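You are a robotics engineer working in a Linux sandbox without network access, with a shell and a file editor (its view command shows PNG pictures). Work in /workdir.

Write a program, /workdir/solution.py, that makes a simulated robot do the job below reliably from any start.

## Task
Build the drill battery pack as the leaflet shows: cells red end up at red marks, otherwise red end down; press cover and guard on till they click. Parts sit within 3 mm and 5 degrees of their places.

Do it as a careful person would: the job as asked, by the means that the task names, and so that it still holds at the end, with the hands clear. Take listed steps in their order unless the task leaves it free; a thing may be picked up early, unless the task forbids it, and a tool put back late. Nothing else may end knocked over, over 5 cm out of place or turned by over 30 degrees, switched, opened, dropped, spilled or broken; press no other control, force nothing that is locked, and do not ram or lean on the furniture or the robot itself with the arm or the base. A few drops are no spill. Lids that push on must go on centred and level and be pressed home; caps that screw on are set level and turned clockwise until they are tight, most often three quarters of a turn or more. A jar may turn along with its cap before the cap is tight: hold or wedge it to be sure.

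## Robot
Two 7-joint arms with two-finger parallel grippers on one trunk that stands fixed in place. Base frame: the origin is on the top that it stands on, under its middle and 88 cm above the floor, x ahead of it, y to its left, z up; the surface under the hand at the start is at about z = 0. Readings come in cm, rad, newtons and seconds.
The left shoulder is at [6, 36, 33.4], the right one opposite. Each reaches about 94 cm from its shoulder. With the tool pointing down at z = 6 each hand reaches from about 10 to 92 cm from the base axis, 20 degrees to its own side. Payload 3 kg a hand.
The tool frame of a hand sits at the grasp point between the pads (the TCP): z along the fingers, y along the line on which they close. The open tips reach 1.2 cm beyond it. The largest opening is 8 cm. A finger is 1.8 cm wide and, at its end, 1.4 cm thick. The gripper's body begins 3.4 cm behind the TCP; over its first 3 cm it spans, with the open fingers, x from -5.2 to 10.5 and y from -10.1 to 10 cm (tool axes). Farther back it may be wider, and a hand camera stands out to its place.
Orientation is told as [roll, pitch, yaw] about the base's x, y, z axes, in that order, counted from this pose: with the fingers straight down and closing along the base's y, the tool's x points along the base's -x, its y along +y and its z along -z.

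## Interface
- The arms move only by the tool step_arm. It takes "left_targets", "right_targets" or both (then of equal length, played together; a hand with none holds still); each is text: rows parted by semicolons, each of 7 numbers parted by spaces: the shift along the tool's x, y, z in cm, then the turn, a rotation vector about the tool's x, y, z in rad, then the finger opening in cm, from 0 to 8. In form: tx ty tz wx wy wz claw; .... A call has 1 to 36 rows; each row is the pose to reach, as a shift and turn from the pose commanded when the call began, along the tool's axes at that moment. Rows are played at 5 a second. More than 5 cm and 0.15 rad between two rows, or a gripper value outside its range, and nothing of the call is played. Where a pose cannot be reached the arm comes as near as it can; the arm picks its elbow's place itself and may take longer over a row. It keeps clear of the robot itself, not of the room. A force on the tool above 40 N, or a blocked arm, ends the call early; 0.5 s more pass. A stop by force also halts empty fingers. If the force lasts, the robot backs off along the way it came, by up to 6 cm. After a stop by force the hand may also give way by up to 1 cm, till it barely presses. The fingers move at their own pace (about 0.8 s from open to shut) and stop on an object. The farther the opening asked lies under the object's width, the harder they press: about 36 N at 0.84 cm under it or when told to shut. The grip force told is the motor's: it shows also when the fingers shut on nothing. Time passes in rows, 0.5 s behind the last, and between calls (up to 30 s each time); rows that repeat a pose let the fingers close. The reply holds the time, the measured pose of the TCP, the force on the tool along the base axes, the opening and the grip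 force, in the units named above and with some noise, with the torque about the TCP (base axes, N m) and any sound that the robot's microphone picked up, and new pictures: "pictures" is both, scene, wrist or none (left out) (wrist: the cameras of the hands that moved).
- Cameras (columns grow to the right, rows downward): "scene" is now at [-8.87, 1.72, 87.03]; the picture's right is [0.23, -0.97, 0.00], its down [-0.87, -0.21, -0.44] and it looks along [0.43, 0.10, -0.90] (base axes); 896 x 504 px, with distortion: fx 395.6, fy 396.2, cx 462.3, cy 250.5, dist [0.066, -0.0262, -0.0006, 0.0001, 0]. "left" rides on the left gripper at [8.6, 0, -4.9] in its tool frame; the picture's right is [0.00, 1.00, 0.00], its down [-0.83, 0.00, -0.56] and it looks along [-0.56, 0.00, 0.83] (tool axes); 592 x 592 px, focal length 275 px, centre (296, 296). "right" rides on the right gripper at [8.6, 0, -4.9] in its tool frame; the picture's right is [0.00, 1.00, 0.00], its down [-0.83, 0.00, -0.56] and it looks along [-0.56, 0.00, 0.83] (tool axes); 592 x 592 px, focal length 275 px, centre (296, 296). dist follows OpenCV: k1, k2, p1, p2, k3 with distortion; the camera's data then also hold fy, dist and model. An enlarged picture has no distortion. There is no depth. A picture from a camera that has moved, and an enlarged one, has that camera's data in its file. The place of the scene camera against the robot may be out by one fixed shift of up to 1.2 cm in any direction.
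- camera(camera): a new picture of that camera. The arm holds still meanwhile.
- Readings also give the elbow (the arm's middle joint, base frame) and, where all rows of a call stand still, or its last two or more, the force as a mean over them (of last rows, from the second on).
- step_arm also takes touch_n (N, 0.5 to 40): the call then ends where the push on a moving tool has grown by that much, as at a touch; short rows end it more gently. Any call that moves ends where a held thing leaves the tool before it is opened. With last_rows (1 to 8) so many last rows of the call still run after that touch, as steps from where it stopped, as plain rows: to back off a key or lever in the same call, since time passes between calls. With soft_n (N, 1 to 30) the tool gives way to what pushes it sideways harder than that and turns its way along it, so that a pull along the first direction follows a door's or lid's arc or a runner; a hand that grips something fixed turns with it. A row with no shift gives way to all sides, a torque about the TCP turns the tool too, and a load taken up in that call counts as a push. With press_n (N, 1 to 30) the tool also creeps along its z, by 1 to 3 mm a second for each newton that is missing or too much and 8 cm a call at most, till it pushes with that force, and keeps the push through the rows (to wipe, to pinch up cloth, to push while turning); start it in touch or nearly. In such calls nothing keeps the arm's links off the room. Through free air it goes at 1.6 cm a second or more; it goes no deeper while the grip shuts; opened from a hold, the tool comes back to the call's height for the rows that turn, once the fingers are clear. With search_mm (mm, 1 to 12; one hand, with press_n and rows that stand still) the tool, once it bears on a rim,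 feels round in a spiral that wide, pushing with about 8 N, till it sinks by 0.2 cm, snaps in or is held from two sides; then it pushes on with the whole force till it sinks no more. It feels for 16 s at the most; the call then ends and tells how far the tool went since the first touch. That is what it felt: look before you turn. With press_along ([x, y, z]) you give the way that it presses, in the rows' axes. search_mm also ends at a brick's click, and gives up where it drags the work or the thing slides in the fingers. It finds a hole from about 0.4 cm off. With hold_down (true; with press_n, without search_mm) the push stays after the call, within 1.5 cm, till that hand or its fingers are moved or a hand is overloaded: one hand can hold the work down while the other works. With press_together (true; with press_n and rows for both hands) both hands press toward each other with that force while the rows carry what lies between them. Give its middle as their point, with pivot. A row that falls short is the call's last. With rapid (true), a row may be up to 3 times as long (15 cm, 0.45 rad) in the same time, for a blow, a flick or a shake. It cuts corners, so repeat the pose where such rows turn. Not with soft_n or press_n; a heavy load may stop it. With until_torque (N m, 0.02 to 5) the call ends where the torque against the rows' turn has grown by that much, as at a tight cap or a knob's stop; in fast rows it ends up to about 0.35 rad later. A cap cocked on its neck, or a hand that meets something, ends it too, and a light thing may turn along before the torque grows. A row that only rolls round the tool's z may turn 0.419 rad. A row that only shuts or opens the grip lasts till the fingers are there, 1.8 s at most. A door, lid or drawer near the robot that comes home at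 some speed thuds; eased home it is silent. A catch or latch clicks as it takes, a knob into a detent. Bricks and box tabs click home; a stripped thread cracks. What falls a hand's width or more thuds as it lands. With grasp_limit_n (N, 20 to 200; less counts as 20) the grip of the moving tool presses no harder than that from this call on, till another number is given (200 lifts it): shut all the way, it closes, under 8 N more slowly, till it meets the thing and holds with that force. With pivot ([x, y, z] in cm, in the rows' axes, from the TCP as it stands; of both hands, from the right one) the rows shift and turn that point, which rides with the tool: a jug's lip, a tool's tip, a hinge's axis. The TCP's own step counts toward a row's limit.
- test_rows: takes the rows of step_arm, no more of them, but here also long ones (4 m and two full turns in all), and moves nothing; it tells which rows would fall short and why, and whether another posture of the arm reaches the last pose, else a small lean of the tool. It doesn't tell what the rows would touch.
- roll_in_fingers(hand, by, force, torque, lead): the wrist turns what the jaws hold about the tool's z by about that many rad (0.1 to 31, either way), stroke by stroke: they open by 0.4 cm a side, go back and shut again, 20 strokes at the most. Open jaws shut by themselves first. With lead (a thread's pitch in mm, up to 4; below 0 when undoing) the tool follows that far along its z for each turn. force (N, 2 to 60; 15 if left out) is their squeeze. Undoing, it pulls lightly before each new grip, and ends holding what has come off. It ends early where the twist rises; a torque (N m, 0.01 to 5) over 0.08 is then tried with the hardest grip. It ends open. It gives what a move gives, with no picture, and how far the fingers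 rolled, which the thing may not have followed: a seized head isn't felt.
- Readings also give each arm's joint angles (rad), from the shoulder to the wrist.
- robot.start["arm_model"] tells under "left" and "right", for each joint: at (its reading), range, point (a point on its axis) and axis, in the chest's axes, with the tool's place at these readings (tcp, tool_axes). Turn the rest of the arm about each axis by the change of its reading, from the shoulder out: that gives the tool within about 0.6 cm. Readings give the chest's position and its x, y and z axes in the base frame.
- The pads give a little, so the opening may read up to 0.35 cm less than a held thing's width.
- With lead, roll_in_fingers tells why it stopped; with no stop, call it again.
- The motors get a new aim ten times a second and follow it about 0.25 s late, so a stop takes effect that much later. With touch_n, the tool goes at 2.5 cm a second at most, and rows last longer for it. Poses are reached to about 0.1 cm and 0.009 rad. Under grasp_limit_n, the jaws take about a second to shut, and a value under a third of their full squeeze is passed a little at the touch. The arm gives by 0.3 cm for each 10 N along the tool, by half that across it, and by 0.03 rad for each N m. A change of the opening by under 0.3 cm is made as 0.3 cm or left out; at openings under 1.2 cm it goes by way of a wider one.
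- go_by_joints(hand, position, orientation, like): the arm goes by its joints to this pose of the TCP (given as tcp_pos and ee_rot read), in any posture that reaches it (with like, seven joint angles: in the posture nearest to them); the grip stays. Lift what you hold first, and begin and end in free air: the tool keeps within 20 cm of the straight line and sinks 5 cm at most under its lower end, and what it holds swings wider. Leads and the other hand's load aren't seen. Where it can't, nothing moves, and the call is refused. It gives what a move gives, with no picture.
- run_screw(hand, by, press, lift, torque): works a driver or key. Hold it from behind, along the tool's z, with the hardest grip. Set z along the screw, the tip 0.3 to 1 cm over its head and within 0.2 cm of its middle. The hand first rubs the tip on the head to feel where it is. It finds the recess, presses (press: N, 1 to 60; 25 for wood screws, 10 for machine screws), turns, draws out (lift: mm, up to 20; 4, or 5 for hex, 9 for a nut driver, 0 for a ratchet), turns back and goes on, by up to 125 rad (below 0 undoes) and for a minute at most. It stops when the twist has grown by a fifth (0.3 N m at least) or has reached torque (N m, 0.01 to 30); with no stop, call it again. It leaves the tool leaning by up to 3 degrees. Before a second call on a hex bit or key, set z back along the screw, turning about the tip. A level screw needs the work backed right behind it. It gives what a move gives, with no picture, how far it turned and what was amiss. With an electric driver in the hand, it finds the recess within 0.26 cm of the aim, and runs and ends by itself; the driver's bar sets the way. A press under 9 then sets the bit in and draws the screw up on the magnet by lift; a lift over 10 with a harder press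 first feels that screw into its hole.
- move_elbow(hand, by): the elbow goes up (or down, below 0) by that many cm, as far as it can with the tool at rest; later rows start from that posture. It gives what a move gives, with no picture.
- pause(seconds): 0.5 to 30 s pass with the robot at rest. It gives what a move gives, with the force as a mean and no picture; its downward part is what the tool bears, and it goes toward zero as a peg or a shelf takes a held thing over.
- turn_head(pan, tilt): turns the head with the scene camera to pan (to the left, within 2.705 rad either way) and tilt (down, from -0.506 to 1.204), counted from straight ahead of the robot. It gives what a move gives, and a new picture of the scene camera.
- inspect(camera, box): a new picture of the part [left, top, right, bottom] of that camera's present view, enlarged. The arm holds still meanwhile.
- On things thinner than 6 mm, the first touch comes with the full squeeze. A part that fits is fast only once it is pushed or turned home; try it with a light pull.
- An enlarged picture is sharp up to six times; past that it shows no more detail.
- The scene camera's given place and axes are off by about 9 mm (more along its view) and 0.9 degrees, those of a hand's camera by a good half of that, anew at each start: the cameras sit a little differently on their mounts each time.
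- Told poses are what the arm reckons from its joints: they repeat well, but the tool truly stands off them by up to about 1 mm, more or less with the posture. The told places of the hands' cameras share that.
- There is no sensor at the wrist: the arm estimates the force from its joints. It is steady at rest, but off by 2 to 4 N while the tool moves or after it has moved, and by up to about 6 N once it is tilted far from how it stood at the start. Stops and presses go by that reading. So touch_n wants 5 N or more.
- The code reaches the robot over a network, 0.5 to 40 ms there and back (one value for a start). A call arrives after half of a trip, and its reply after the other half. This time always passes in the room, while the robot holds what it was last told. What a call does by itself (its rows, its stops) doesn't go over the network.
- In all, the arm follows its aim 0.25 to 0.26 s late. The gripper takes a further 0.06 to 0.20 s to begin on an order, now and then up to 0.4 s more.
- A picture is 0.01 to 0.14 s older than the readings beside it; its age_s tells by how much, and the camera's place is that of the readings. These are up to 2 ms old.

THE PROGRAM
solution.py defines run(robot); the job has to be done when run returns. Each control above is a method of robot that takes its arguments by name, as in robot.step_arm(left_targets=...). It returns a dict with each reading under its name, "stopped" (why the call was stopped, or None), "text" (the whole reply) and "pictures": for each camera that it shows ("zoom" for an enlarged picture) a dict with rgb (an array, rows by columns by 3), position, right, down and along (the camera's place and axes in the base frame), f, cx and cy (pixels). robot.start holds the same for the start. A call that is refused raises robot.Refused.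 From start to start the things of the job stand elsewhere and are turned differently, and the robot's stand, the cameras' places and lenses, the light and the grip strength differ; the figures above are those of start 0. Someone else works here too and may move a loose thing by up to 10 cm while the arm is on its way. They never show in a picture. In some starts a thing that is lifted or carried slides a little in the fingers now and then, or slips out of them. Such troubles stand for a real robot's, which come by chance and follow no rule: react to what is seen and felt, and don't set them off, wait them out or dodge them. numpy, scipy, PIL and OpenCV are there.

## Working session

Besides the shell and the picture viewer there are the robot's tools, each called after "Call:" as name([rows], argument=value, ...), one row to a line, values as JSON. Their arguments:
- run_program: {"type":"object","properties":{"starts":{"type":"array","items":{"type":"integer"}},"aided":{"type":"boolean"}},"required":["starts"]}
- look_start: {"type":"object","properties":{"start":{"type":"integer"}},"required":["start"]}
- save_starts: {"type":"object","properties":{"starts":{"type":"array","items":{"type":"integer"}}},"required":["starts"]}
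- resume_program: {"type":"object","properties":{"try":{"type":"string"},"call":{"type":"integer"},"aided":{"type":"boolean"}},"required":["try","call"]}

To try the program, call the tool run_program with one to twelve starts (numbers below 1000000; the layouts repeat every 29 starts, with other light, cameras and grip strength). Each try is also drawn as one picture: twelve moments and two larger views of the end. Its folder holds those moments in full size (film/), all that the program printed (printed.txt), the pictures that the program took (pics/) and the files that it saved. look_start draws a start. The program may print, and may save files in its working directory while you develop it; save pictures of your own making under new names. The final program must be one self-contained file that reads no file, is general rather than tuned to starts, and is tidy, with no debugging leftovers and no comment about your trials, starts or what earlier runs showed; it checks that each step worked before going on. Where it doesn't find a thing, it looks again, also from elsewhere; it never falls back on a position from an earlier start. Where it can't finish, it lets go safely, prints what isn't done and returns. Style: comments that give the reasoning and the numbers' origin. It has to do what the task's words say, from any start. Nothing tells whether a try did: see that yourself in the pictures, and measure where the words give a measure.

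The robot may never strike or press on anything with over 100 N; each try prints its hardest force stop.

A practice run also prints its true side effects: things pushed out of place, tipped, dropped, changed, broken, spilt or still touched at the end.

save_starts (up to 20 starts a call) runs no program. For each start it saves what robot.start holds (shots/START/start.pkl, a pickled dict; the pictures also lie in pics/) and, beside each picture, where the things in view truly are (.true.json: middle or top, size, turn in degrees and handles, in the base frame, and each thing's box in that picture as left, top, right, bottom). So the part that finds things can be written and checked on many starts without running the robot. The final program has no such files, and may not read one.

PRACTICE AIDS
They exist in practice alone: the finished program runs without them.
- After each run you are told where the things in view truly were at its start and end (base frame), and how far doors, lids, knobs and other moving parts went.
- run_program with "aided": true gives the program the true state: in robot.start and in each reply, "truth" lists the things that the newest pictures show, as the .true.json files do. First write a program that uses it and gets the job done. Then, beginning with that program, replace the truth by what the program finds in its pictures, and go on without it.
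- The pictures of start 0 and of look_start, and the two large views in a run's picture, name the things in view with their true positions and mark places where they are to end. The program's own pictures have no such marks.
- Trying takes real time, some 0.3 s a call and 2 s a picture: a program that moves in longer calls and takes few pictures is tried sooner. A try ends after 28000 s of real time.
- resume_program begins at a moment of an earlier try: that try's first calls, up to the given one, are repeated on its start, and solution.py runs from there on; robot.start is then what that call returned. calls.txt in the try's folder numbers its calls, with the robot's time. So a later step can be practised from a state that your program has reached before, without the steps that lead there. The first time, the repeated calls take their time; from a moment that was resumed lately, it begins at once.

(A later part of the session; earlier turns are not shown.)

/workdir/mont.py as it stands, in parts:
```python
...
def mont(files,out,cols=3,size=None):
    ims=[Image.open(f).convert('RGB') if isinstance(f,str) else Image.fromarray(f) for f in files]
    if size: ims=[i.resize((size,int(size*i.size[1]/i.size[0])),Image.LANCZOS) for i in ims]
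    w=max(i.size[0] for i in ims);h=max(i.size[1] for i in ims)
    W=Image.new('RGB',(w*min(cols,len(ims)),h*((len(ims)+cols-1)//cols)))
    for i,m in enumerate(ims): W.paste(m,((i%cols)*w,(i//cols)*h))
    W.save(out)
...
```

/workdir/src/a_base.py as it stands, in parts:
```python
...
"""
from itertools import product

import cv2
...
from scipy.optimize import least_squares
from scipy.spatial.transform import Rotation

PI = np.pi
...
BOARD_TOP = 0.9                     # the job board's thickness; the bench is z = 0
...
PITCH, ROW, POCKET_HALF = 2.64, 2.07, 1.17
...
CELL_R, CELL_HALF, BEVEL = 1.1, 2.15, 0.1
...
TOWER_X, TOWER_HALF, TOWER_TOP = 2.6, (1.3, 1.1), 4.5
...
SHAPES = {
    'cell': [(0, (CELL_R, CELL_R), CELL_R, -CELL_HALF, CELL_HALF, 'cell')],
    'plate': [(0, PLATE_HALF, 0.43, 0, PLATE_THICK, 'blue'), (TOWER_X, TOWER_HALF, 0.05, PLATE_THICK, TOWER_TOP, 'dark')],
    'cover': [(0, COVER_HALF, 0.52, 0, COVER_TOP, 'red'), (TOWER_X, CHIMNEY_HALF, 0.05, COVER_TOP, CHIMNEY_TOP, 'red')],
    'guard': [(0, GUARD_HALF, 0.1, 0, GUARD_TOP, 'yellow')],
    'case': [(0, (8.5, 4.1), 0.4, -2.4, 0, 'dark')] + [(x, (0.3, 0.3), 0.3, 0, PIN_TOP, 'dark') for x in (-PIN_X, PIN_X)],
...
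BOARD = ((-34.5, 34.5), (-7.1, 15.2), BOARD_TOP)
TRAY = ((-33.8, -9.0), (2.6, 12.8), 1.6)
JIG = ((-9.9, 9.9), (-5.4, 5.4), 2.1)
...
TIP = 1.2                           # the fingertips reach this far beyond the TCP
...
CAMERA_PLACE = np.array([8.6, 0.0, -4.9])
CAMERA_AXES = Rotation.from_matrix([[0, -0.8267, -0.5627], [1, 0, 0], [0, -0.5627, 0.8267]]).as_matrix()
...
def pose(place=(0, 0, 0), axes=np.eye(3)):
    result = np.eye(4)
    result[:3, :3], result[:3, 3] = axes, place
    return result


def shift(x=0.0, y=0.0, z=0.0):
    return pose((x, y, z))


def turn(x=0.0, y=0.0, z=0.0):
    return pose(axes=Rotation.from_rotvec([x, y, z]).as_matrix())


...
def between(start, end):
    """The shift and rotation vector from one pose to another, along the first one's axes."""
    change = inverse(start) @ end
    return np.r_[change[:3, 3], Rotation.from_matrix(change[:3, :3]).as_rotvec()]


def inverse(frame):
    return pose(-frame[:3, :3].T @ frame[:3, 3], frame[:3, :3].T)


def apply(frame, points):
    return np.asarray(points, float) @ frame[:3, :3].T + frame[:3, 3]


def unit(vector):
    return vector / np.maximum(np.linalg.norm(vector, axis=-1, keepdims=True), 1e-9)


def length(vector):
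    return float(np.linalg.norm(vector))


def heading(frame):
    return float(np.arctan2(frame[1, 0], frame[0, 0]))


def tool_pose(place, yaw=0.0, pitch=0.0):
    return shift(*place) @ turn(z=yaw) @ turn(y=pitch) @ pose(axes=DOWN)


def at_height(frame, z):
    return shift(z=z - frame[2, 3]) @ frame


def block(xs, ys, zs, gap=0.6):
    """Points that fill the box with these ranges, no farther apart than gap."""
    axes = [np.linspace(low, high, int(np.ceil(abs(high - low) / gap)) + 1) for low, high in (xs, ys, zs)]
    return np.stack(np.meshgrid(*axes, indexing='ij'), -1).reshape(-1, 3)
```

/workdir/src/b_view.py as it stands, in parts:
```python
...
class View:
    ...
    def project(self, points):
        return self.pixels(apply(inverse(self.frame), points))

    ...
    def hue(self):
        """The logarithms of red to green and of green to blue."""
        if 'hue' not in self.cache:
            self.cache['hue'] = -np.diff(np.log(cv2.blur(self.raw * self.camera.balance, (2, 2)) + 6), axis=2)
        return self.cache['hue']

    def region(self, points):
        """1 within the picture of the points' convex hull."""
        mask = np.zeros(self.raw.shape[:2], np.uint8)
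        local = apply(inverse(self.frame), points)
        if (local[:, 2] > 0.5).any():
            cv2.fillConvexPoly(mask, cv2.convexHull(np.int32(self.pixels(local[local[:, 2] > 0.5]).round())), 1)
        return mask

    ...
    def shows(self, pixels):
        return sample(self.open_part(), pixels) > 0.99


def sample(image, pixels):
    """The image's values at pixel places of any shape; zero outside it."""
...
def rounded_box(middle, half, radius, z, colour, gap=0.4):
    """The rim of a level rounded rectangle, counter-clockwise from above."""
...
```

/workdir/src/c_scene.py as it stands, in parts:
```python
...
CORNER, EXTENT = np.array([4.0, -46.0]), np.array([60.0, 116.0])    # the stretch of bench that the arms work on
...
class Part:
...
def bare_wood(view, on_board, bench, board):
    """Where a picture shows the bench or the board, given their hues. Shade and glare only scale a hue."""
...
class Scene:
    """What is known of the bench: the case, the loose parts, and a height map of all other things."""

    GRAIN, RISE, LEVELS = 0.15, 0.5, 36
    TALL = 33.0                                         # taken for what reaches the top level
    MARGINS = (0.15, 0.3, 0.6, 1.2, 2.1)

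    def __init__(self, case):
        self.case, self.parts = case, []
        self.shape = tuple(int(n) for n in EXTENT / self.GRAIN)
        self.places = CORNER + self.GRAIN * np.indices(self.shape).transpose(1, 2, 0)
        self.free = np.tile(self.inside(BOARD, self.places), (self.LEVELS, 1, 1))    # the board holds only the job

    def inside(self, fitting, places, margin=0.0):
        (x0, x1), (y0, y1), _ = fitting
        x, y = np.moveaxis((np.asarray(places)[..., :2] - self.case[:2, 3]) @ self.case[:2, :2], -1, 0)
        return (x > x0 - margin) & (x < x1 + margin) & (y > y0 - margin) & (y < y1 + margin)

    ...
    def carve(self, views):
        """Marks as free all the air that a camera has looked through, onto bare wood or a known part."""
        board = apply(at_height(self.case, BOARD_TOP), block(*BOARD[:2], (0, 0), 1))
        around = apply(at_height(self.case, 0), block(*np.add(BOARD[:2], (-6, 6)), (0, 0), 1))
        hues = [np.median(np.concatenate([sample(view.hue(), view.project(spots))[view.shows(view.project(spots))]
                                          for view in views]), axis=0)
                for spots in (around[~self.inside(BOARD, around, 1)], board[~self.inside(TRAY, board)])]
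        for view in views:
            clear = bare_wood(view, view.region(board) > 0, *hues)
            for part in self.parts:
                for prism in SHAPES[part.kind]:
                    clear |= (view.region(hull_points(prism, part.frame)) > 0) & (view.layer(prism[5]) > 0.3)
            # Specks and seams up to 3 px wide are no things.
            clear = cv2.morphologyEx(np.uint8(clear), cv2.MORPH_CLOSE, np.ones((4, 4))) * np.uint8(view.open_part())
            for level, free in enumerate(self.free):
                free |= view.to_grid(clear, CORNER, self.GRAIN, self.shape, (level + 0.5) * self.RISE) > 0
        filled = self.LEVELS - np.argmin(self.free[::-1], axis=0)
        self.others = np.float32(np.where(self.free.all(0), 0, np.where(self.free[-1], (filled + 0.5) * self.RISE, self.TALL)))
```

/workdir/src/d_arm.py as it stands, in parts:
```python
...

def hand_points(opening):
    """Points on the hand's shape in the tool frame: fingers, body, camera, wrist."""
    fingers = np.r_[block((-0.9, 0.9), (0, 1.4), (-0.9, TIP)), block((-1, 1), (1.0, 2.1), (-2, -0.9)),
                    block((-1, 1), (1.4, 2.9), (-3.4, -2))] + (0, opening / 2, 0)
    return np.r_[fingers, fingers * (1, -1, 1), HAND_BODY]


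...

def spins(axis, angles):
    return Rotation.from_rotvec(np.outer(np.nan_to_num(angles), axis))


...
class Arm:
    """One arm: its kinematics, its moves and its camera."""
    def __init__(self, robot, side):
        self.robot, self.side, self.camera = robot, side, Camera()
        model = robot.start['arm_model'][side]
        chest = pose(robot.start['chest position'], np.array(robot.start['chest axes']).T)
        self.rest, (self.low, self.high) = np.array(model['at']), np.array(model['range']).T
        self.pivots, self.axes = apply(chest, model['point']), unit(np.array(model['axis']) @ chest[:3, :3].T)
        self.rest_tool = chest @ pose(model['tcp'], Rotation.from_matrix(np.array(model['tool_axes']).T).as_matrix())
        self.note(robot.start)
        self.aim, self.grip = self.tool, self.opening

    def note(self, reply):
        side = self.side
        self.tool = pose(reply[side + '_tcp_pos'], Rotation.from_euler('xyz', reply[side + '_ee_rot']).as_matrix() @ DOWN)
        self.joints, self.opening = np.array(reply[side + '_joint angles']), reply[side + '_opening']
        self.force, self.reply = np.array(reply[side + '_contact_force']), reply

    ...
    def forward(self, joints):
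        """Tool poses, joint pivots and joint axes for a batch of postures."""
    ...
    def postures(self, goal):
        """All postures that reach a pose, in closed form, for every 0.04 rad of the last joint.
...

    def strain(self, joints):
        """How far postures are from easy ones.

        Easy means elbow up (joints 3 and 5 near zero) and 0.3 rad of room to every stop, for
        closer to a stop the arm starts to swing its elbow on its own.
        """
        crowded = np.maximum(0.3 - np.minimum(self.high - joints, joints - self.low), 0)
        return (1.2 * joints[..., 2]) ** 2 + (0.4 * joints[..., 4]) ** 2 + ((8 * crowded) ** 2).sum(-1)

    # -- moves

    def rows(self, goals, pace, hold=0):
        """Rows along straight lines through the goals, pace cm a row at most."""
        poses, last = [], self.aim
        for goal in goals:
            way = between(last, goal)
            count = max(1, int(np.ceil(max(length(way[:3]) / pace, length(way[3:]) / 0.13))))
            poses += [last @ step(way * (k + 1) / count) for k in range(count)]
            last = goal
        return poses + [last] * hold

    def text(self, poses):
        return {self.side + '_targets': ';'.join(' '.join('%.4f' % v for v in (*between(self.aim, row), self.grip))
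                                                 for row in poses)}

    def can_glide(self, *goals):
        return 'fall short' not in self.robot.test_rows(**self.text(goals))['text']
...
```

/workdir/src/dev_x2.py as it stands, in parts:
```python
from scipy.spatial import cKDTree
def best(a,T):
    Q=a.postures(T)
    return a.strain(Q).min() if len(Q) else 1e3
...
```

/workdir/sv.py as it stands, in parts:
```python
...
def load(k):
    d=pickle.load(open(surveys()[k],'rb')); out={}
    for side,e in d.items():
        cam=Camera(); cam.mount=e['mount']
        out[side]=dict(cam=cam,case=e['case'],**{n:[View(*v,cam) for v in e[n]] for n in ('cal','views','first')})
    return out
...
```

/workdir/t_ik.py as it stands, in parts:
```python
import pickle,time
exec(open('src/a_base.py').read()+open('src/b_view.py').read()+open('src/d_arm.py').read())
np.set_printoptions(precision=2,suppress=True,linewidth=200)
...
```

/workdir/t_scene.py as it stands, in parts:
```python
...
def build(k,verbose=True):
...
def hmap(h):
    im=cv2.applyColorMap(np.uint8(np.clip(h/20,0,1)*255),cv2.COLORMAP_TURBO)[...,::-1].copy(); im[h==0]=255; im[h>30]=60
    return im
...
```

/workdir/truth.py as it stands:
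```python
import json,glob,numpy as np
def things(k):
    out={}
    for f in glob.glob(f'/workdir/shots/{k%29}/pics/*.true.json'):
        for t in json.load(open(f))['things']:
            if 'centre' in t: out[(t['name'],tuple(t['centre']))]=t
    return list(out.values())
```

```bash
cd /workdir
python - <<'E'
import pickle,numpy as np
d=pickle.load(open('shots/0/start.pkl','rb')); print(list(d)); m=d['arm_model']['right']; print(np.round(m['range'],2).tolist()); print(np.round(m['point'],1).tolist(), m['tcp'])
d=pickle.load(open('runs/014_start0/survey.pkl','rb'))
for s in d:
    for v in d[s]['cal']: print(s,np.round(v[1][:3,3]-[27.8,13,0],1), v[0]['f'])
E
grep -n "press\|click\|sound" runs/012_start2/printed.txt | cut -c1-900 | head; tail -5 runs/012_start2/calls.txt | cut -c1-300
```

```text
['stopped', 'text', 'time', 'left_tcp_pos', 'left_ee_rot', 'left_contact_force', 'left_torque', 'left_opening', 'left_grasp_force', 'left_joint angles', 'left_elbow', 'right_tcp_pos', 'right_ee_rot', 'right_contact_force', 'right_torque', 'right_opening', 'right_grasp_force', 'right_joint angles', 'right_elbow', 'chest position', 'chest axes', 'head pan, tilt', 'pictures', 'arm_model']
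[[-2.86, 2.86], [-1.73, 1.73], [-2.86, 2.86], [0.1, 3.04], [-2.86, 2.86], [-0.58, 3.12], [-3.65, 2.08]]
[[6.0, -36.0, 0.0], [6.0, -36.0, 0.0], [14.8, -30.3, 29.8], [21.0, -25.6, 27.1], [50.4, -2.8, 14.4], [50.4, -2.8, 14.4], [57.3, 2.6, 3.7]] [57.31, 2.64, -6.28]
right [  8.2 -11.   30.1] 274.6
right [ 6.  -7.  13.4] 589.0
right [ 3.6  0.4 15.8] 593.3
right [-0.8 -0.  15.8] 498.7
left [10.  6. 28.] 274.6
left [ 9. -5. 17.] 688.8
left [ 6.1 -6.  20. ] 545.5
left [ 7. -3. 20.] 766.8
14:there left tcp [40.96  5.42 28.27] lag [0. 0. 0. 0. 0. 0.] F [ 1.1 -1.2 -0.5] open 3.63 0.0 stop stopped in row 4 (left hand): the arm was blocked (hand on something outside); the commanded pose is now the measured one q [0.045 0.553 0.195 2.236 1.443 2.157 0.36 ] |  ["left joints allow a turn about the tool's z of: [4.014, -1.571]", 'the left wrist leant on something, up to 37 N', 'hardest press of base, trunk or arm so far: 33 N']
15:grip left tcp [40.96  5.41 28.27] lag [-0.005 -0.005  0.007  0.     0.     0.   ] F [ 1.  -1.3 -0.5] open 0.0 28.0 stop None q [0.045 0.553 0.195 2.236 1.443 2.157 0.36 ] |  ["left joints allow a turn about the tool's z of: [4.014, -1.571]", 'the left wrist leant on something, up to 5 N', 'hardest press of base, trunk or arm so far: 33 N']
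16:let go right tcp [38.81 -0.27 30.12] lag [ 0.038 -0.044 -0.008 -0.005  0.001 -0.002] F [ 1.6  1.  -1. ] open 3.6 0.1 stop None q [ 0.773 -0.284  0.049  2.587  0.229  0.492 -0.435] |  ["right joints allow a turn about the tool's z of: [3.142, -4.189]", 'hardest press of base, trunk or arm so far: 33 N', 'stops so far: 2']
17:back left tcp [41.47  6.11 27.72] lag [0. 0. 0. 0. 0. 0.] F [ 0.7 -1.4  0.4] open 0.0 28.3 stop stopped in row 2 (left hand): the arm was blocked; the commanded pose is now the measured one q [0.037 0.572 0.187 2.22  1.426 2.164 0.356] |  ["left joints allow a turn about the tool's z of: [4.014, -1.571]", 'the left wrist leant on something, up to 45 N', 'hardest press of base, trunk or arm so far: 33 N']
22:pre right tcp [39.92 -0.29 29.89] lag [ 0.03   0.08   0.031  0.001 -0.    -0.003] F [ 3.6 -1.7  0.4] open 3.6 0.1 stop None q [ 0.543 -0.25   0.155  2.573  1.382  0.672 -1.962] |  ["right joints allow a turn about the tool's z of: [4.014, -1.571]", 'hardest press of base, trunk or arm so far: 33 N', 'stops so far: 4']
23:there right tcp [40.01  2.04 27.95] lag [ 0.012 -0.01   0.063  0.003 -0.    -0.001] F [ 2.5 -2.6 -0.6] open 3.6 0.1 stop None q [ 0.567 -0.162  0.183  2.527  1.459  0.62  -2.018] |  ["right joints allow a turn about the tool's z of: [4.014, -1.571]", 'hardest press of base, trunk or arm so far: 33 N', 'stops so far: 4']
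24:grip right tcp [40.01  2.04 27.95] lag [ 0.012 -0.01   0.063  0.003 -0.    -0.001] F [ 2.8 -2.7 -0.9] open 0.0 30.2 stop None q [ 0.567 -0.162  0.183  2.527  1.459  0.62  -2.018] |  ["right joints allow a turn about the tool's z of: [4.014, -1.571]", 'hardest press of base, trunk or arm so far: 33 N', 'stops so far: 4']
25:let go left tcp [41.46  5.83 28.04] lag [ 0.026 -0.029 -0.015  0.     0.     0.   ] F [ 0.8 -0.8 -0.4] open 3.6 0.1 stop None q [0.04  0.559 0.185 2.251 1.475 2.164 0.012] |  ["left joints allow a turn about the tool's z of: [3.665, -1.92]", 'hardest press of base, trunk or arm so far: 33 N', 'stops so far: 4']
26:back right tcp [39.94 -2.66 31.85] lag [ 0.057  0.06  -0.044  0.003 -0.    -0.001] F [ 3.1  0.6 -0.4] open 0.0 30.1 stop None q [ 0.511 -0.335  0.126  2.608  1.302  0.731 -1.908] |  ["right joints allow a turn about the tool's z of: [4.014, -1.745]", 'hardest press of base, trunk or arm so far: 33 N', 'stops so far: 4']
27:down right tcp [25.76  7.66  4.52] lag [0. 0. 0. 0. 0. 0.] F [ 0.9 -0.9  1.5] open 0.0 29.8 stop stopped in row 9 (right hand): the force on the tool changed by as much as was asked; the commanded pose now lies on the row's line, as far along as the tool got q [ 0.956  0.401  0.155  2.44  -0.209  0.309 -0.274] |  ["right joints allow a turn about the tool's z of: [3.142, -4.014]", 'hardest press of base, trunk or arm so far: 33 N', 'stops so far: 4']
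138 216.0 s camera
139 221.1 s step_arm
140 221.1 s camera
141 223.5 s step_arm
142 225.8 s step_arm
```

```bash
cd /workdir && python - <<'E'
s=open('src/d_arm.py').read()
old=s[s.index("def hand_points"):s.index("def spins")]
s=s.replace(old,'')
s=s.replace('''        self.aim, self.grip = self.tool, self.opening
''','''        self.aim, self.grip = self.tool, self.opening
        self.load, self.hold = None, None               # the part in the fingers, and how they hold it
        self.case, self.parked = None, False            # the case's pose as this arm has measured it
''')
old=s[s.index("    def strain(self, joints):"):s.index("    # -- moves")]
new='''    def strain(self, joints):
        """How far postures are from easy ones.

        Easy means elbow up, not stretched out, and 0.3 rad of room to every stop, for closer to
        a stop the arm starts to swing its elbow on its own.
        """
        _, q2, q3, q4, q5, _, _ = joints.T
        crowded = np.maximum(0.3 - np.minimum(self.high - joints, joints - self.low), 0)
        return ((1.5 * np.sin(q2) * np.sin(q3)) ** 2 + (0.8 * q3) ** 2 + (0.4 * q5) ** 2
                + (5 * np.maximum(1.1 - q4, 0)) ** 2 + ((8 * crowded) ** 2).sum(-1))

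    def posture(self, goal, near=None):
        """The easiest posture for a pose, or the one nearest to a given one; None if there is none."""
        choice = self.postures(goal)
        if not len(choice):
            return None
        return choice[np.argmin(self.strain(choice) + (0 if near is None else 3 * ((choice - near) ** 2).sum(1)))]

    def link_points(self, joints):
        """Points under and beside the wrist and the forearm, for a batch of postures."""
        _, pivots, axes = self.forward(joints)
        elbow, wrist, flange = pivots[:, 3], pivots[:, 4], pivots[:, 6]
        middles = [flange, wrist, wrist + 6 * axes[:, 5], wrist - 6 * axes[:, 5]] + [wrist + k * (elbow - wrist) for k in (0.25, 0.5)]
        return (np.stack(middles, 1)[:, :, None] + LINK_SKIN).reshape(len(joints), -1, 3)

'''
s=s.replace(old,new)
s=s.replace('''def spins(axis''','''LINK_SKIN = 6.5 * unit(block((-1, 1), (-1, 1), (-1, -0.01), 0.7))   # the links are about 13 cm thick


def spins(axis''')
open('src/d_arm.py','w').write(s)

s=open('src/c_scene.py').read()
s=s.replace('''    MARGINS = (0.15, 0.3, 0.6, 1.2, 2.1)
''','')
s+='''

@lru_cache(maxsize=None)
def skin(kind, gap):
    """Points all over a part's faces, about gap apart."""
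    rings = []
    for x, half, radius, low, high, _ in SHAPES[kind]:
        walls = [(0, z) for z in np.linspace(low, high, int((high - low) / gap) + 2)]
        for inset, z in walls + list(product(np.arange(0, min(half), gap), (low, high))):
            rings.append(rounded_box((x, 0), np.subtract(half, inset), max(radius - inset, 0), z, '', gap)[0])
    return np.concatenate(rings)


def finger_points(opening):
    """Points on the pads and on the links that slant outward behind them, in the tool frame."""
    slant = block((-1, 1), (1.4, 1.4), (-3.4, -0.5), 0.7)
    slant[:, 1] -= 0.55 * (slant[:, 2] + 0.5)
    one = np.r_[block((-0.9, 0.9), (0, 1.4), (-0.9, TIP), 0.7), slant] + (0, opening / 2, 0)
    return np.r_[one, one * (1, -1, 1)]


# The rest of the hand, measured in the other hand's pictures: the body's underside and walls, the
# box on its back, the camera on its bracket, and the flange.
HAND_POINTS = np.concatenate(
    [block((-1.9, 1.9), (-10.1, 10.1), (-3.4, -3.4), 0.8)]
    + [block((x, x), (-10.1, 10.1), (z, z), 1.0) for half, z in ((2.4, -5), (3.2, -8), (3.2, -10)) for x in (-half, half)]
    + [block((-5.2, -2), (-1.6, 1.6), (-4.4, -4.4), 0.8), block((-5.2, -5.2), (-1.6, 1.6), (-8, -4.4), 0.8),
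       apply(pose(CAMERA_PLACE, CAMERA_AXES), block((-1.2, 1.2), (-1.2, 1.2), (-1.8, 0), 0.9)), block((3, 8), (0, 0), (-6, -6))]
    + [rounded_box((0, 0), (r, r), r, z, '', 1.5)[0] for r, z in ((4.5, -10.3), (8, -12.5), (8, -15))])


class Chart:
    """The heights of everything on the bench, widened by a few margins.

    Nothing counts as open underneath, so a pose that is clear can be reached straight from above.
    """

    MARGINS = (0.15, 0.3, 0.6, 1.2, 2.1)

    def __init__(self, scene, lifted=()):
        self.grain, heights = scene.GRAIN, scene.others.copy()
        for fitting in (BOARD, TRAY, JIG):
            heights = np.maximum(heights, np.float32(fitting[2] * scene.inside(fitting, scene.places)))
        self.shape = heights.shape
        for part in [Part('case', scene.case)] + [part for part in scene.parts + scene.packed if part not in lifted]:
            points = apply(part.frame, skin(part.kind, 0.1))
            np.maximum.at(heights.reshape(-1), self.index(points), np.float32(points[:, 2]))
        self.layers = []
        for more in np.diff(self.MARGINS, prepend=0):
            size = 2 * int(round(more / self.grain)) + 1
            heights = cv2.dilate(heights, cv2.getStructuringElement(cv2.MORPH_ELLIPSE, (size, size)))
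            self.layers.append(heights.reshape(-1))

    def index(self, points):
        cells = np.int32((points[..., :2] - CORNER) / self.grain + 0.5)
        return np.clip(cells[..., 0], 0, self.shape[0] - 1) * self.shape[1] + np.clip(cells[..., 1], 0, self.shape[1] - 1)

    def room(self, points, headroom=0.8):
        """How many of the margins each set of points keeps: sideways, and times headroom upward."""
        index = self.index(points)
        return sum((points[..., 2] - layer[index]).min(-1) > 0.1 + headroom * margin
                   for layer, margin in zip(self.layers, self.MARGINS))
'''
s=s.replace('''        self.case, self.parts = case, []
''','''        self.case, self.parts, self.packed = case, [], []
''')
s=s.replace('''        board = apply(at_height(self.case, BOARD_TOP), block(*BOARD[:2], (0, 0), 1))
        around = apply(at_height(self.case, 0), block(*np.add(BOARD[:2], (-6, 6)), (0, 0), 1))
        hues = [np.median(np.concatenate([sample(view.hue(), view.project(spots))[view.shows(view.project(spots))]
                                          for view in views]), axis=0)
                for spots in (around[~self.inside(BOARD, around, 1)], board[~self.inside(TRAY, board)])]
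        for view in views:
            clear = bare_wood(view, view.region(board) > 0, *hues)
''','''        board = apply(at_height(self.case, BOARD_TOP), block(*BOARD[:2], (0, 0), 1))
        around = apply(at_height(self.case, 0), block(*np.add(BOARD[:2], (-6, 6)), (0, 0), 1))
        if self.hues is None:                           # most of the board, and of the strip round it, is bare
            self.hues = [np.median(np.concatenate([sample(view.hue(), view.project(spots))[view.shows(view.project(spots))]
                                                   for view in views]), axis=0)
                         for spots in (around[~self.inside(BOARD, around, 1)], board[~self.inside(TRAY, board)])]
        for view in views:
            clear = bare_wood(view, view.region(board) > 0, *self.hues)
''')
s=s.replace('''the board holds only the job
''','''the board holds only the job
        self.hues, self.others = None, None
''')
open('src/c_scene.py','w').write(s)
s=open('src/a_base.py').read()
s=s.replace("from itertools import product\n","from collections import namedtuple\nfrom functools import lru_cache\nfrom itertools import product\n")
s=s.replace("from scipy.spatial.transform import Rotation\n","from scipy.spatial import cKDTree\nfrom scipy.spatial.transform import Rotation\n")
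s=s.replace('''def unit(vector):''','''def apply_all(frames, points):
    return points @ frames[:, :3, :3].transpose(0, 2, 1) + frames[:, None, :3, 3]


def unit(vector):''')
open('src/a_base.py','w').write(s)
E
cat > src/e_plan.py <<'E'


# ---------------------------------------------------------------- planning

# A way to hold a part: its pose in the tool frame, its width between the pads, and a cost.
Hold = namedtuple('Hold', 'frame width cost')
# A pose of one arm for taking or leaving a part.
Stand = namedtuple('Stand', 'cost arm hold tool joints')
NOWHERE = Stand(np.inf, None, None, None, None)

GRIP_DEPTH = 0.5                    # the TCP lies this far within a cell's end, which keeps the fingers off its neighbours
OPEN_BY, LET_GO_BY = 1.4, 0.55      # how much wider than a part the fingers open to take it and to leave it
# Costs for keeping none, one, two, ... of the chart's margins.
FINGER_COSTS = np.array([np.inf, 1.5, 0.6, 0.1, 0, 0])
HAND_COSTS = np.array([np.inf, 6, 3, 1, 0.3, 0])
HANDOVER_COST, WORST_COST = 2.5, 16


def tip_depth(pitch):
    """How far the fingertips' lowest edge lies under the TCP, with 0.25 to spare."""
    return TIP * np.cos(pitch) + 0.9 * abs(np.sin(pitch)) + 0.25


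def cell_hold(red_free, lean=0.0, offset=0.0):
    """A cell held by one end; the other end leans this far from the tool's z, away from the camera."""
    frame = turn(y=-lean) @ shift(offset, 0, CELL_HALF - GRIP_DEPTH) @ turn(x=0 if red_free else PI)
    return Hold(frame, 2 * CELL_R, 0.0)


def holds(part):
    """The ways to hold a part as it lies, the plainest first. Leaning gains reach and room."""
    if part.kind == 'cell' and part.upright:
        return [cell_hold(part.frame[2, 2] < 0, lean)._replace(cost=4 * lean ** 2) for lean in (0, 0.25, -0.2, 0.45, 0.65)]
    if part.kind == 'cell':
        return [cell_hold(red_free, PI / 2 - pitch, tip_depth(pitch) - CELL_R)._replace(cost=2 * pitch ** 2)
                for pitch in (0, 0.2, 0.42, 0.6, 0.8) for red_free in (False, True)]
    x, half, _, low, high, _ = SHAPES[part.kind][-1]    # the tower, the chimney or the guard itself
    return [Hold(inverse(tool_pose((x, 0, max(high - 0.9, low + tip_depth(pitch)) + rise), quarter * PI / 2, pitch)),
                 2 * half[1 - quarter % 2], 4 * pitch ** 2 + 4 * rise)
            for pitch, rise in product((0, 0.25, -0.25, 0.45, -0.45, 0.65), (0, 0.35, 0.6) if part.kind == 'guard' else (0,))
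            for quarter in range(4)]


def spun(frame, count):
    return [frame @ turn(z=2 * PI * k / count) for k in range(count)]


def alike(part):
    """The poses in which a part looks as it does now, as far as a grip from above can use them."""
    if part.kind != 'cell':
        return [part.frame]
    if part.upright:
        return spun(part.frame, 24)
    down = np.arctan2(-part.frame[2, 1], -part.frame[2, 0])
    return [part.frame @ turn(z=down + roll) for roll in (0, 0.08, -0.08)]


def best_stand(arm, hold, frames, opening, chart, limit=WORST_COST, avoid=()):
    """The cheapest clear and reachable pose with the held part at one of the frames.

    Room is quick to look up and postures are slow to find, so the search goes in the order of
    room and ends where no later pose can gain 0.4 on the best one.
    """
    tools = np.array(frames) @ inverse(hold.frame)
    span = np.linalg.norm(apply_all(tools, arm.flange[None])[:, 0] - arm.pivots[0], axis=1)
    tools, span = tools[(span < 81) & (tools[:, 2, 2] < 0.9)], span[(span < 81) & (tools[:, 2, 2] < 0.9)]
    if not len(tools):
        return NOWHERE
    costs = (FINGER_COSTS[chart.room(apply_all(tools, finger_points(opening)), 0)]
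             + HAND_COSTS[chart.room(apply_all(tools, HAND_POINTS))]
             + 0.1 * (1 - tools[:, :3, 0] @ arm.aim[:3, 0]))                    # a short turn is quicker
    for side, tried in avoid:
        costs += 3 * (side == arm.side) * (np.linalg.norm((tools - tried) * (5, 5, 5, 1), axis=(1, 2)) < 2.5)
    best = NOWHERE
    for k in np.argsort(costs + 0.01 * abs(span - 50)):
        if costs[k] + 0.4 > min(best.cost, limit):
            break
        joints = arm.posture(tools[k])
        if joints is None or not chart.room(arm.link_points(joints[None]))[0]:
            continue
        # On the way up the wrist passes the shoulder's height, where the elbow is bent the most.
        higher = arm.posture(shift(z=7) @ tools[k], joints) if span[k] < 35 else joints
        cost = costs[k] + (np.inf if higher is None else arm.strain(np.array([joints, higher])).max())
        if cost < min(best.cost, limit):
            best = Stand(cost, arm, hold, tools[k], joints)
    return best


def other_end(hold):
    """How the second hand holds a cell that it has taken by the free end."""
    return cell_hold(hold.frame[:3, 2] @ hold.frame[:3, 3] < 0)


def best_route(arms, scene, parts, goals, avoid):
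    """The cheapest way to bring one of the parts to one of the goals, as (part, pick, place).

    If the two stands are of different arms, the part is a cell and changes hands in between.
    """
    chart, best, limit = Chart(scene), None, WORST_COST
    places = {}

    def place_for(arm, hold):
        key = arm.side, hold.frame.round(3).tobytes()
        if key not in places:
            places[key] = best_stand(arm, hold, goals, hold.width + LET_GO_BY / 2, chart)
        return places[key]

    parts = sorted(parts, key=lambda part: length(part.frame[:2, 3] - scene.case[:2, 3]))
    options = [(hold.cost + extra, part, hold, giver, taker) for part in parts for hold in holds(part)
               for giver, taker in product(arms, arms) for extra in [HANDOVER_COST * (giver is not taker)]
               if giver is taker or part.kind == 'cell']
    for cost, part, hold, giver, taker in sorted(options, key=lambda option: option[0]):
        if cost + 0.4 > limit:
            break
        place = place_for(taker, hold if giver is taker else other_end(hold))
        cost += place.cost
        if cost + 0.4 < limit:
            pick = best_stand(giver, hold, alike(part), hold.width + OPEN_BY, chart, limit - cost, avoid)
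            if pick.arm:
                best, limit = (part, pick, place), cost + pick.cost
    return best


def meetings(giver, taker, chart):
    """Pairs of stands, the easiest first, at which the taker has the free end of the giver's cell."""
    hold = other_end(giver.hold)
    body = cKDTree(apply(inverse(giver.hold.frame), HAND_POINTS))
    rolls = [roll for roll in (0, PI)                   # the fingers stay parallel and the hands 2 cm apart
             if body.query(apply(turn(z=roll) @ inverse(hold.frame), HAND_POINTS))[0].min() > 2]
    # The cell's free end points across to the taker's side, midway between the two arms.
    across = np.sign(taker.pivots[0, 1]) * np.sign(giver.hold.frame[:3, 2] @ giver.hold.frame[:3, 3])
    found = []
    for slope, slant in product((0, 0.6, -0.6), (0, 0.5, -0.5)):
        for frame in spun(shift(38, 0, 30) @ turn(z=slant) @ turn(x=slope - across * PI / 2) @ turn(z=0.1), 4):
            give = best_stand(giver, giver.hold, [frame], 4, chart, 6)
            if give.arm:
                take = best_stand(taker, hold, [frame @ turn(z=roll) for roll in rolls], 4, chart, 6)
                if take.arm:
                    found.append((give, take))
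    return sorted(found, key=lambda pair: pair[0].cost + pair[1].cost)


def free_spots(scene, part, count=3):
    """Places on level wood with room all round, near the middle of both arms' reach."""
    chart = Chart(scene, [part])
    grid = apply(at_height(scene.case, 0), block((-34, 20), (-4, 20), (0, 0), 1.5))
    grid[:, 2] = BOARD_TOP * scene.inside(BOARD, grid)
    size = SHAPES[part.kind][0][1][0]
    grid = grid[scene.inside(BOARD, grid, -size - 0.5) == scene.inside(BOARD, grid, size + 0.5)]
    disc = np.concatenate([rounded_box((0, 0), (r, r), r, 0.3, '', 0.8)[0] for r in np.arange(0.3, size + 1.5, 0.8)])
    room = chart.room(grid[:, None] + disc, 0)
    order = np.argsort(np.linalg.norm(grid[:, :2] - (38, 10), axis=1) - 4 * room)
    spots = []
    for spot in grid[order][room[order] > 1]:
        if len(spots) < count and all(length(spot - other) > 5 for other in spots):
            spots.append(spot)
    if part.kind == 'cell':
        return [frame for spot in spots for end in (0, PI) for frame in spun(shift(*spot) @ shift(z=CELL_HALF) @ turn(x=end), 8)]
    return [frame for spot in spots for frame in spun(shift(*spot) @ turn(z=heading(scene.case)), 4)]
E
python - <<'E'
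s=open('/workdir/src/d_arm.py').read()
s=s.replace('''        self.note(robot.start)
''','''        self.flange = apply(inverse(self.rest_tool), self.pivots[6])    # in the tool frame
        self.note(robot.start)
''')
open('/workdir/src/d_arm.py','w').write(s)
E
cat > t_plan.py <<'E'
from t_scene import *
class Rb: pass
def arms_for(k):
    r=Rb(); r.start=pickle.load(open(f'shots/{k%29}/start.pkl','rb')); return Arm(r,'right'),Arm(r,'left')
def desc(s):
    z=s.tool[:3,2]; return '%s c%.1f tilt%.2f yaw%.0f'%(s.arm.side[0].upper(),s.cost,np.arccos(-z[2]),np.degrees(np.arctan2(-s.tool[1,0],-s.tool[0,0])))
def plan_all(k,sc):
    arms=arms_for(k); case=sc.case; t0=time.time(); txt=[]
    steps=[('cell',spun(case@shift(c*PITCH,r*ROW,.15)@turn(x=0 if (c%2==0)==(r<0) else PI),4)) for r in (1,-1) for c in range(-2,3)]
    b=at_height(case,0); steps+=[('plate',[shift(z=5.6)@b]),('cover',[shift(z=2.2)@b]),('guard',spun(shift(z=9.4)@b@shift(TOWER_X),2))]
    for kind,goals in steps:
        for attempt in range(3):
            parts=[p for p in sc.parts if p.kind==kind]; t1=time.time()
            r=best_route(arms,sc,parts,goals,[]) if kind!='guard' or parts[0].frame[2,2]>.995 else None; tag=''
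            if r is None:
                r=best_route(arms,sc,parts,free_spots(sc,parts[0]),[]); tag='SPOT '
            if r is None: txt.append('   %s NO ROUTE %s'%(kind,[p.frame[:3,3].round(1) for p in parts])); break
            part,pick,place=r; extra=''
            if pick.arm is not place.arm:
                pick.arm.hold=pick.hold; t2=time.time(); m=meetings(pick.arm,place.arm,Chart(sc)); extra=' meet %d %.1f %.1fs'%(len(m),m[0][0].cost+m[0][1].cost if m else -1,time.time()-t2)
            if tag or extra or pick.cost+place.cost+pick.hold.cost>1.5: txt.append('   %s%s (%.0f,%.0f%s) %s -> %s%s [%.1fs]'%(tag,kind,*part.frame[:2,3],'' if part.upright else ' lying',desc(pick),desc(place),extra,time.time()-t1))
            part.frame=place.tool@place.hold.frame; place.arm.aim=place.tool
            if not tag: sc.parts.remove(part); sc.packed.append(part); break
    print(k,'%.1fs'%(time.time()-t0)); print('\n'.join(txt))
if __name__=='__main__':
    for k in map(int,sys.argv[1:]):
        f=f'tmp/scene{k}.pkl'
        if not os.path.exists(f):
            sc,_=build(k,False); pickle.dump((sc.case,[(p.kind,p.frame) for p in sc.parts],sc.others),open(f,'wb'))
        c,ps,o=pickle.load(open(f,'rb')); sc=Scene(c); sc.others=o; sc.parts=[Part(*p) for p in ps]
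        plan_all(k,sc)
E
python t_plan.py 2 8 14 3 10 27
```

```text
/workdir/t_plan.py:6: RuntimeWarning: invalid value encountered in arccos
  z=s.tool[:3,2]; return '%s c%.1f tilt%.2f yaw%.0f'%(s.arm.side[0].upper(),s.cost,np.arccos(-z[2]),np.degrees(np.arctan2(-s.tool[1,0],-s.tool[0,0])))
Traceback (most recent call last):
  File "/workdir/t_plan.py", line 31, in <module>
    plan_all(k,sc)
    ~~~~~~~~^^^^^^
  File "/workdir/t_plan.py", line 16, in plan_all
    r=best_route(arms,sc,parts,free_spots(sc,parts[0]),[]); tag='SPOT '
  File "<string>", line 981, in best_route
  File "<string>", line 971, in place_for
  File "<string>", line 930, in best_stand
ValueError: matmul: Input operand 1 has a mismatch in its core dimension 0, with gufunc signature (n?,k),(k,m?)->(n?,m?) (size 4 is different from 0)
```

```bash
cd /workdir && cat > tmp/v.py <<'E'
from t_plan import *
c,ps,o=pickle.load(open('tmp/scene2.pkl','rb')); sc=Scene(c); sc.others=o; sc.parts=[Part(*p) for p in ps]
t0=time.time(); ch=Chart(sc); print(time.time()-t0); t0=time.time(); ch=Chart(sc); print(time.time()-t0)
print([l.dtype for l in ch.layers])
im=hmap(ch.layers[0].reshape(ch.shape))[::-1,::-1]; mont([im.copy()],'tmp/a.png',1,1400)
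print(len(free_spots(sc,sc.parts[5])))
E
python tmp/v.py
```

```text
0.3387470245361328
0.05516219139099121
[dtype('float32'), dtype('float32'), dtype('float32'), dtype('float32'), dtype('float32')]
48
```

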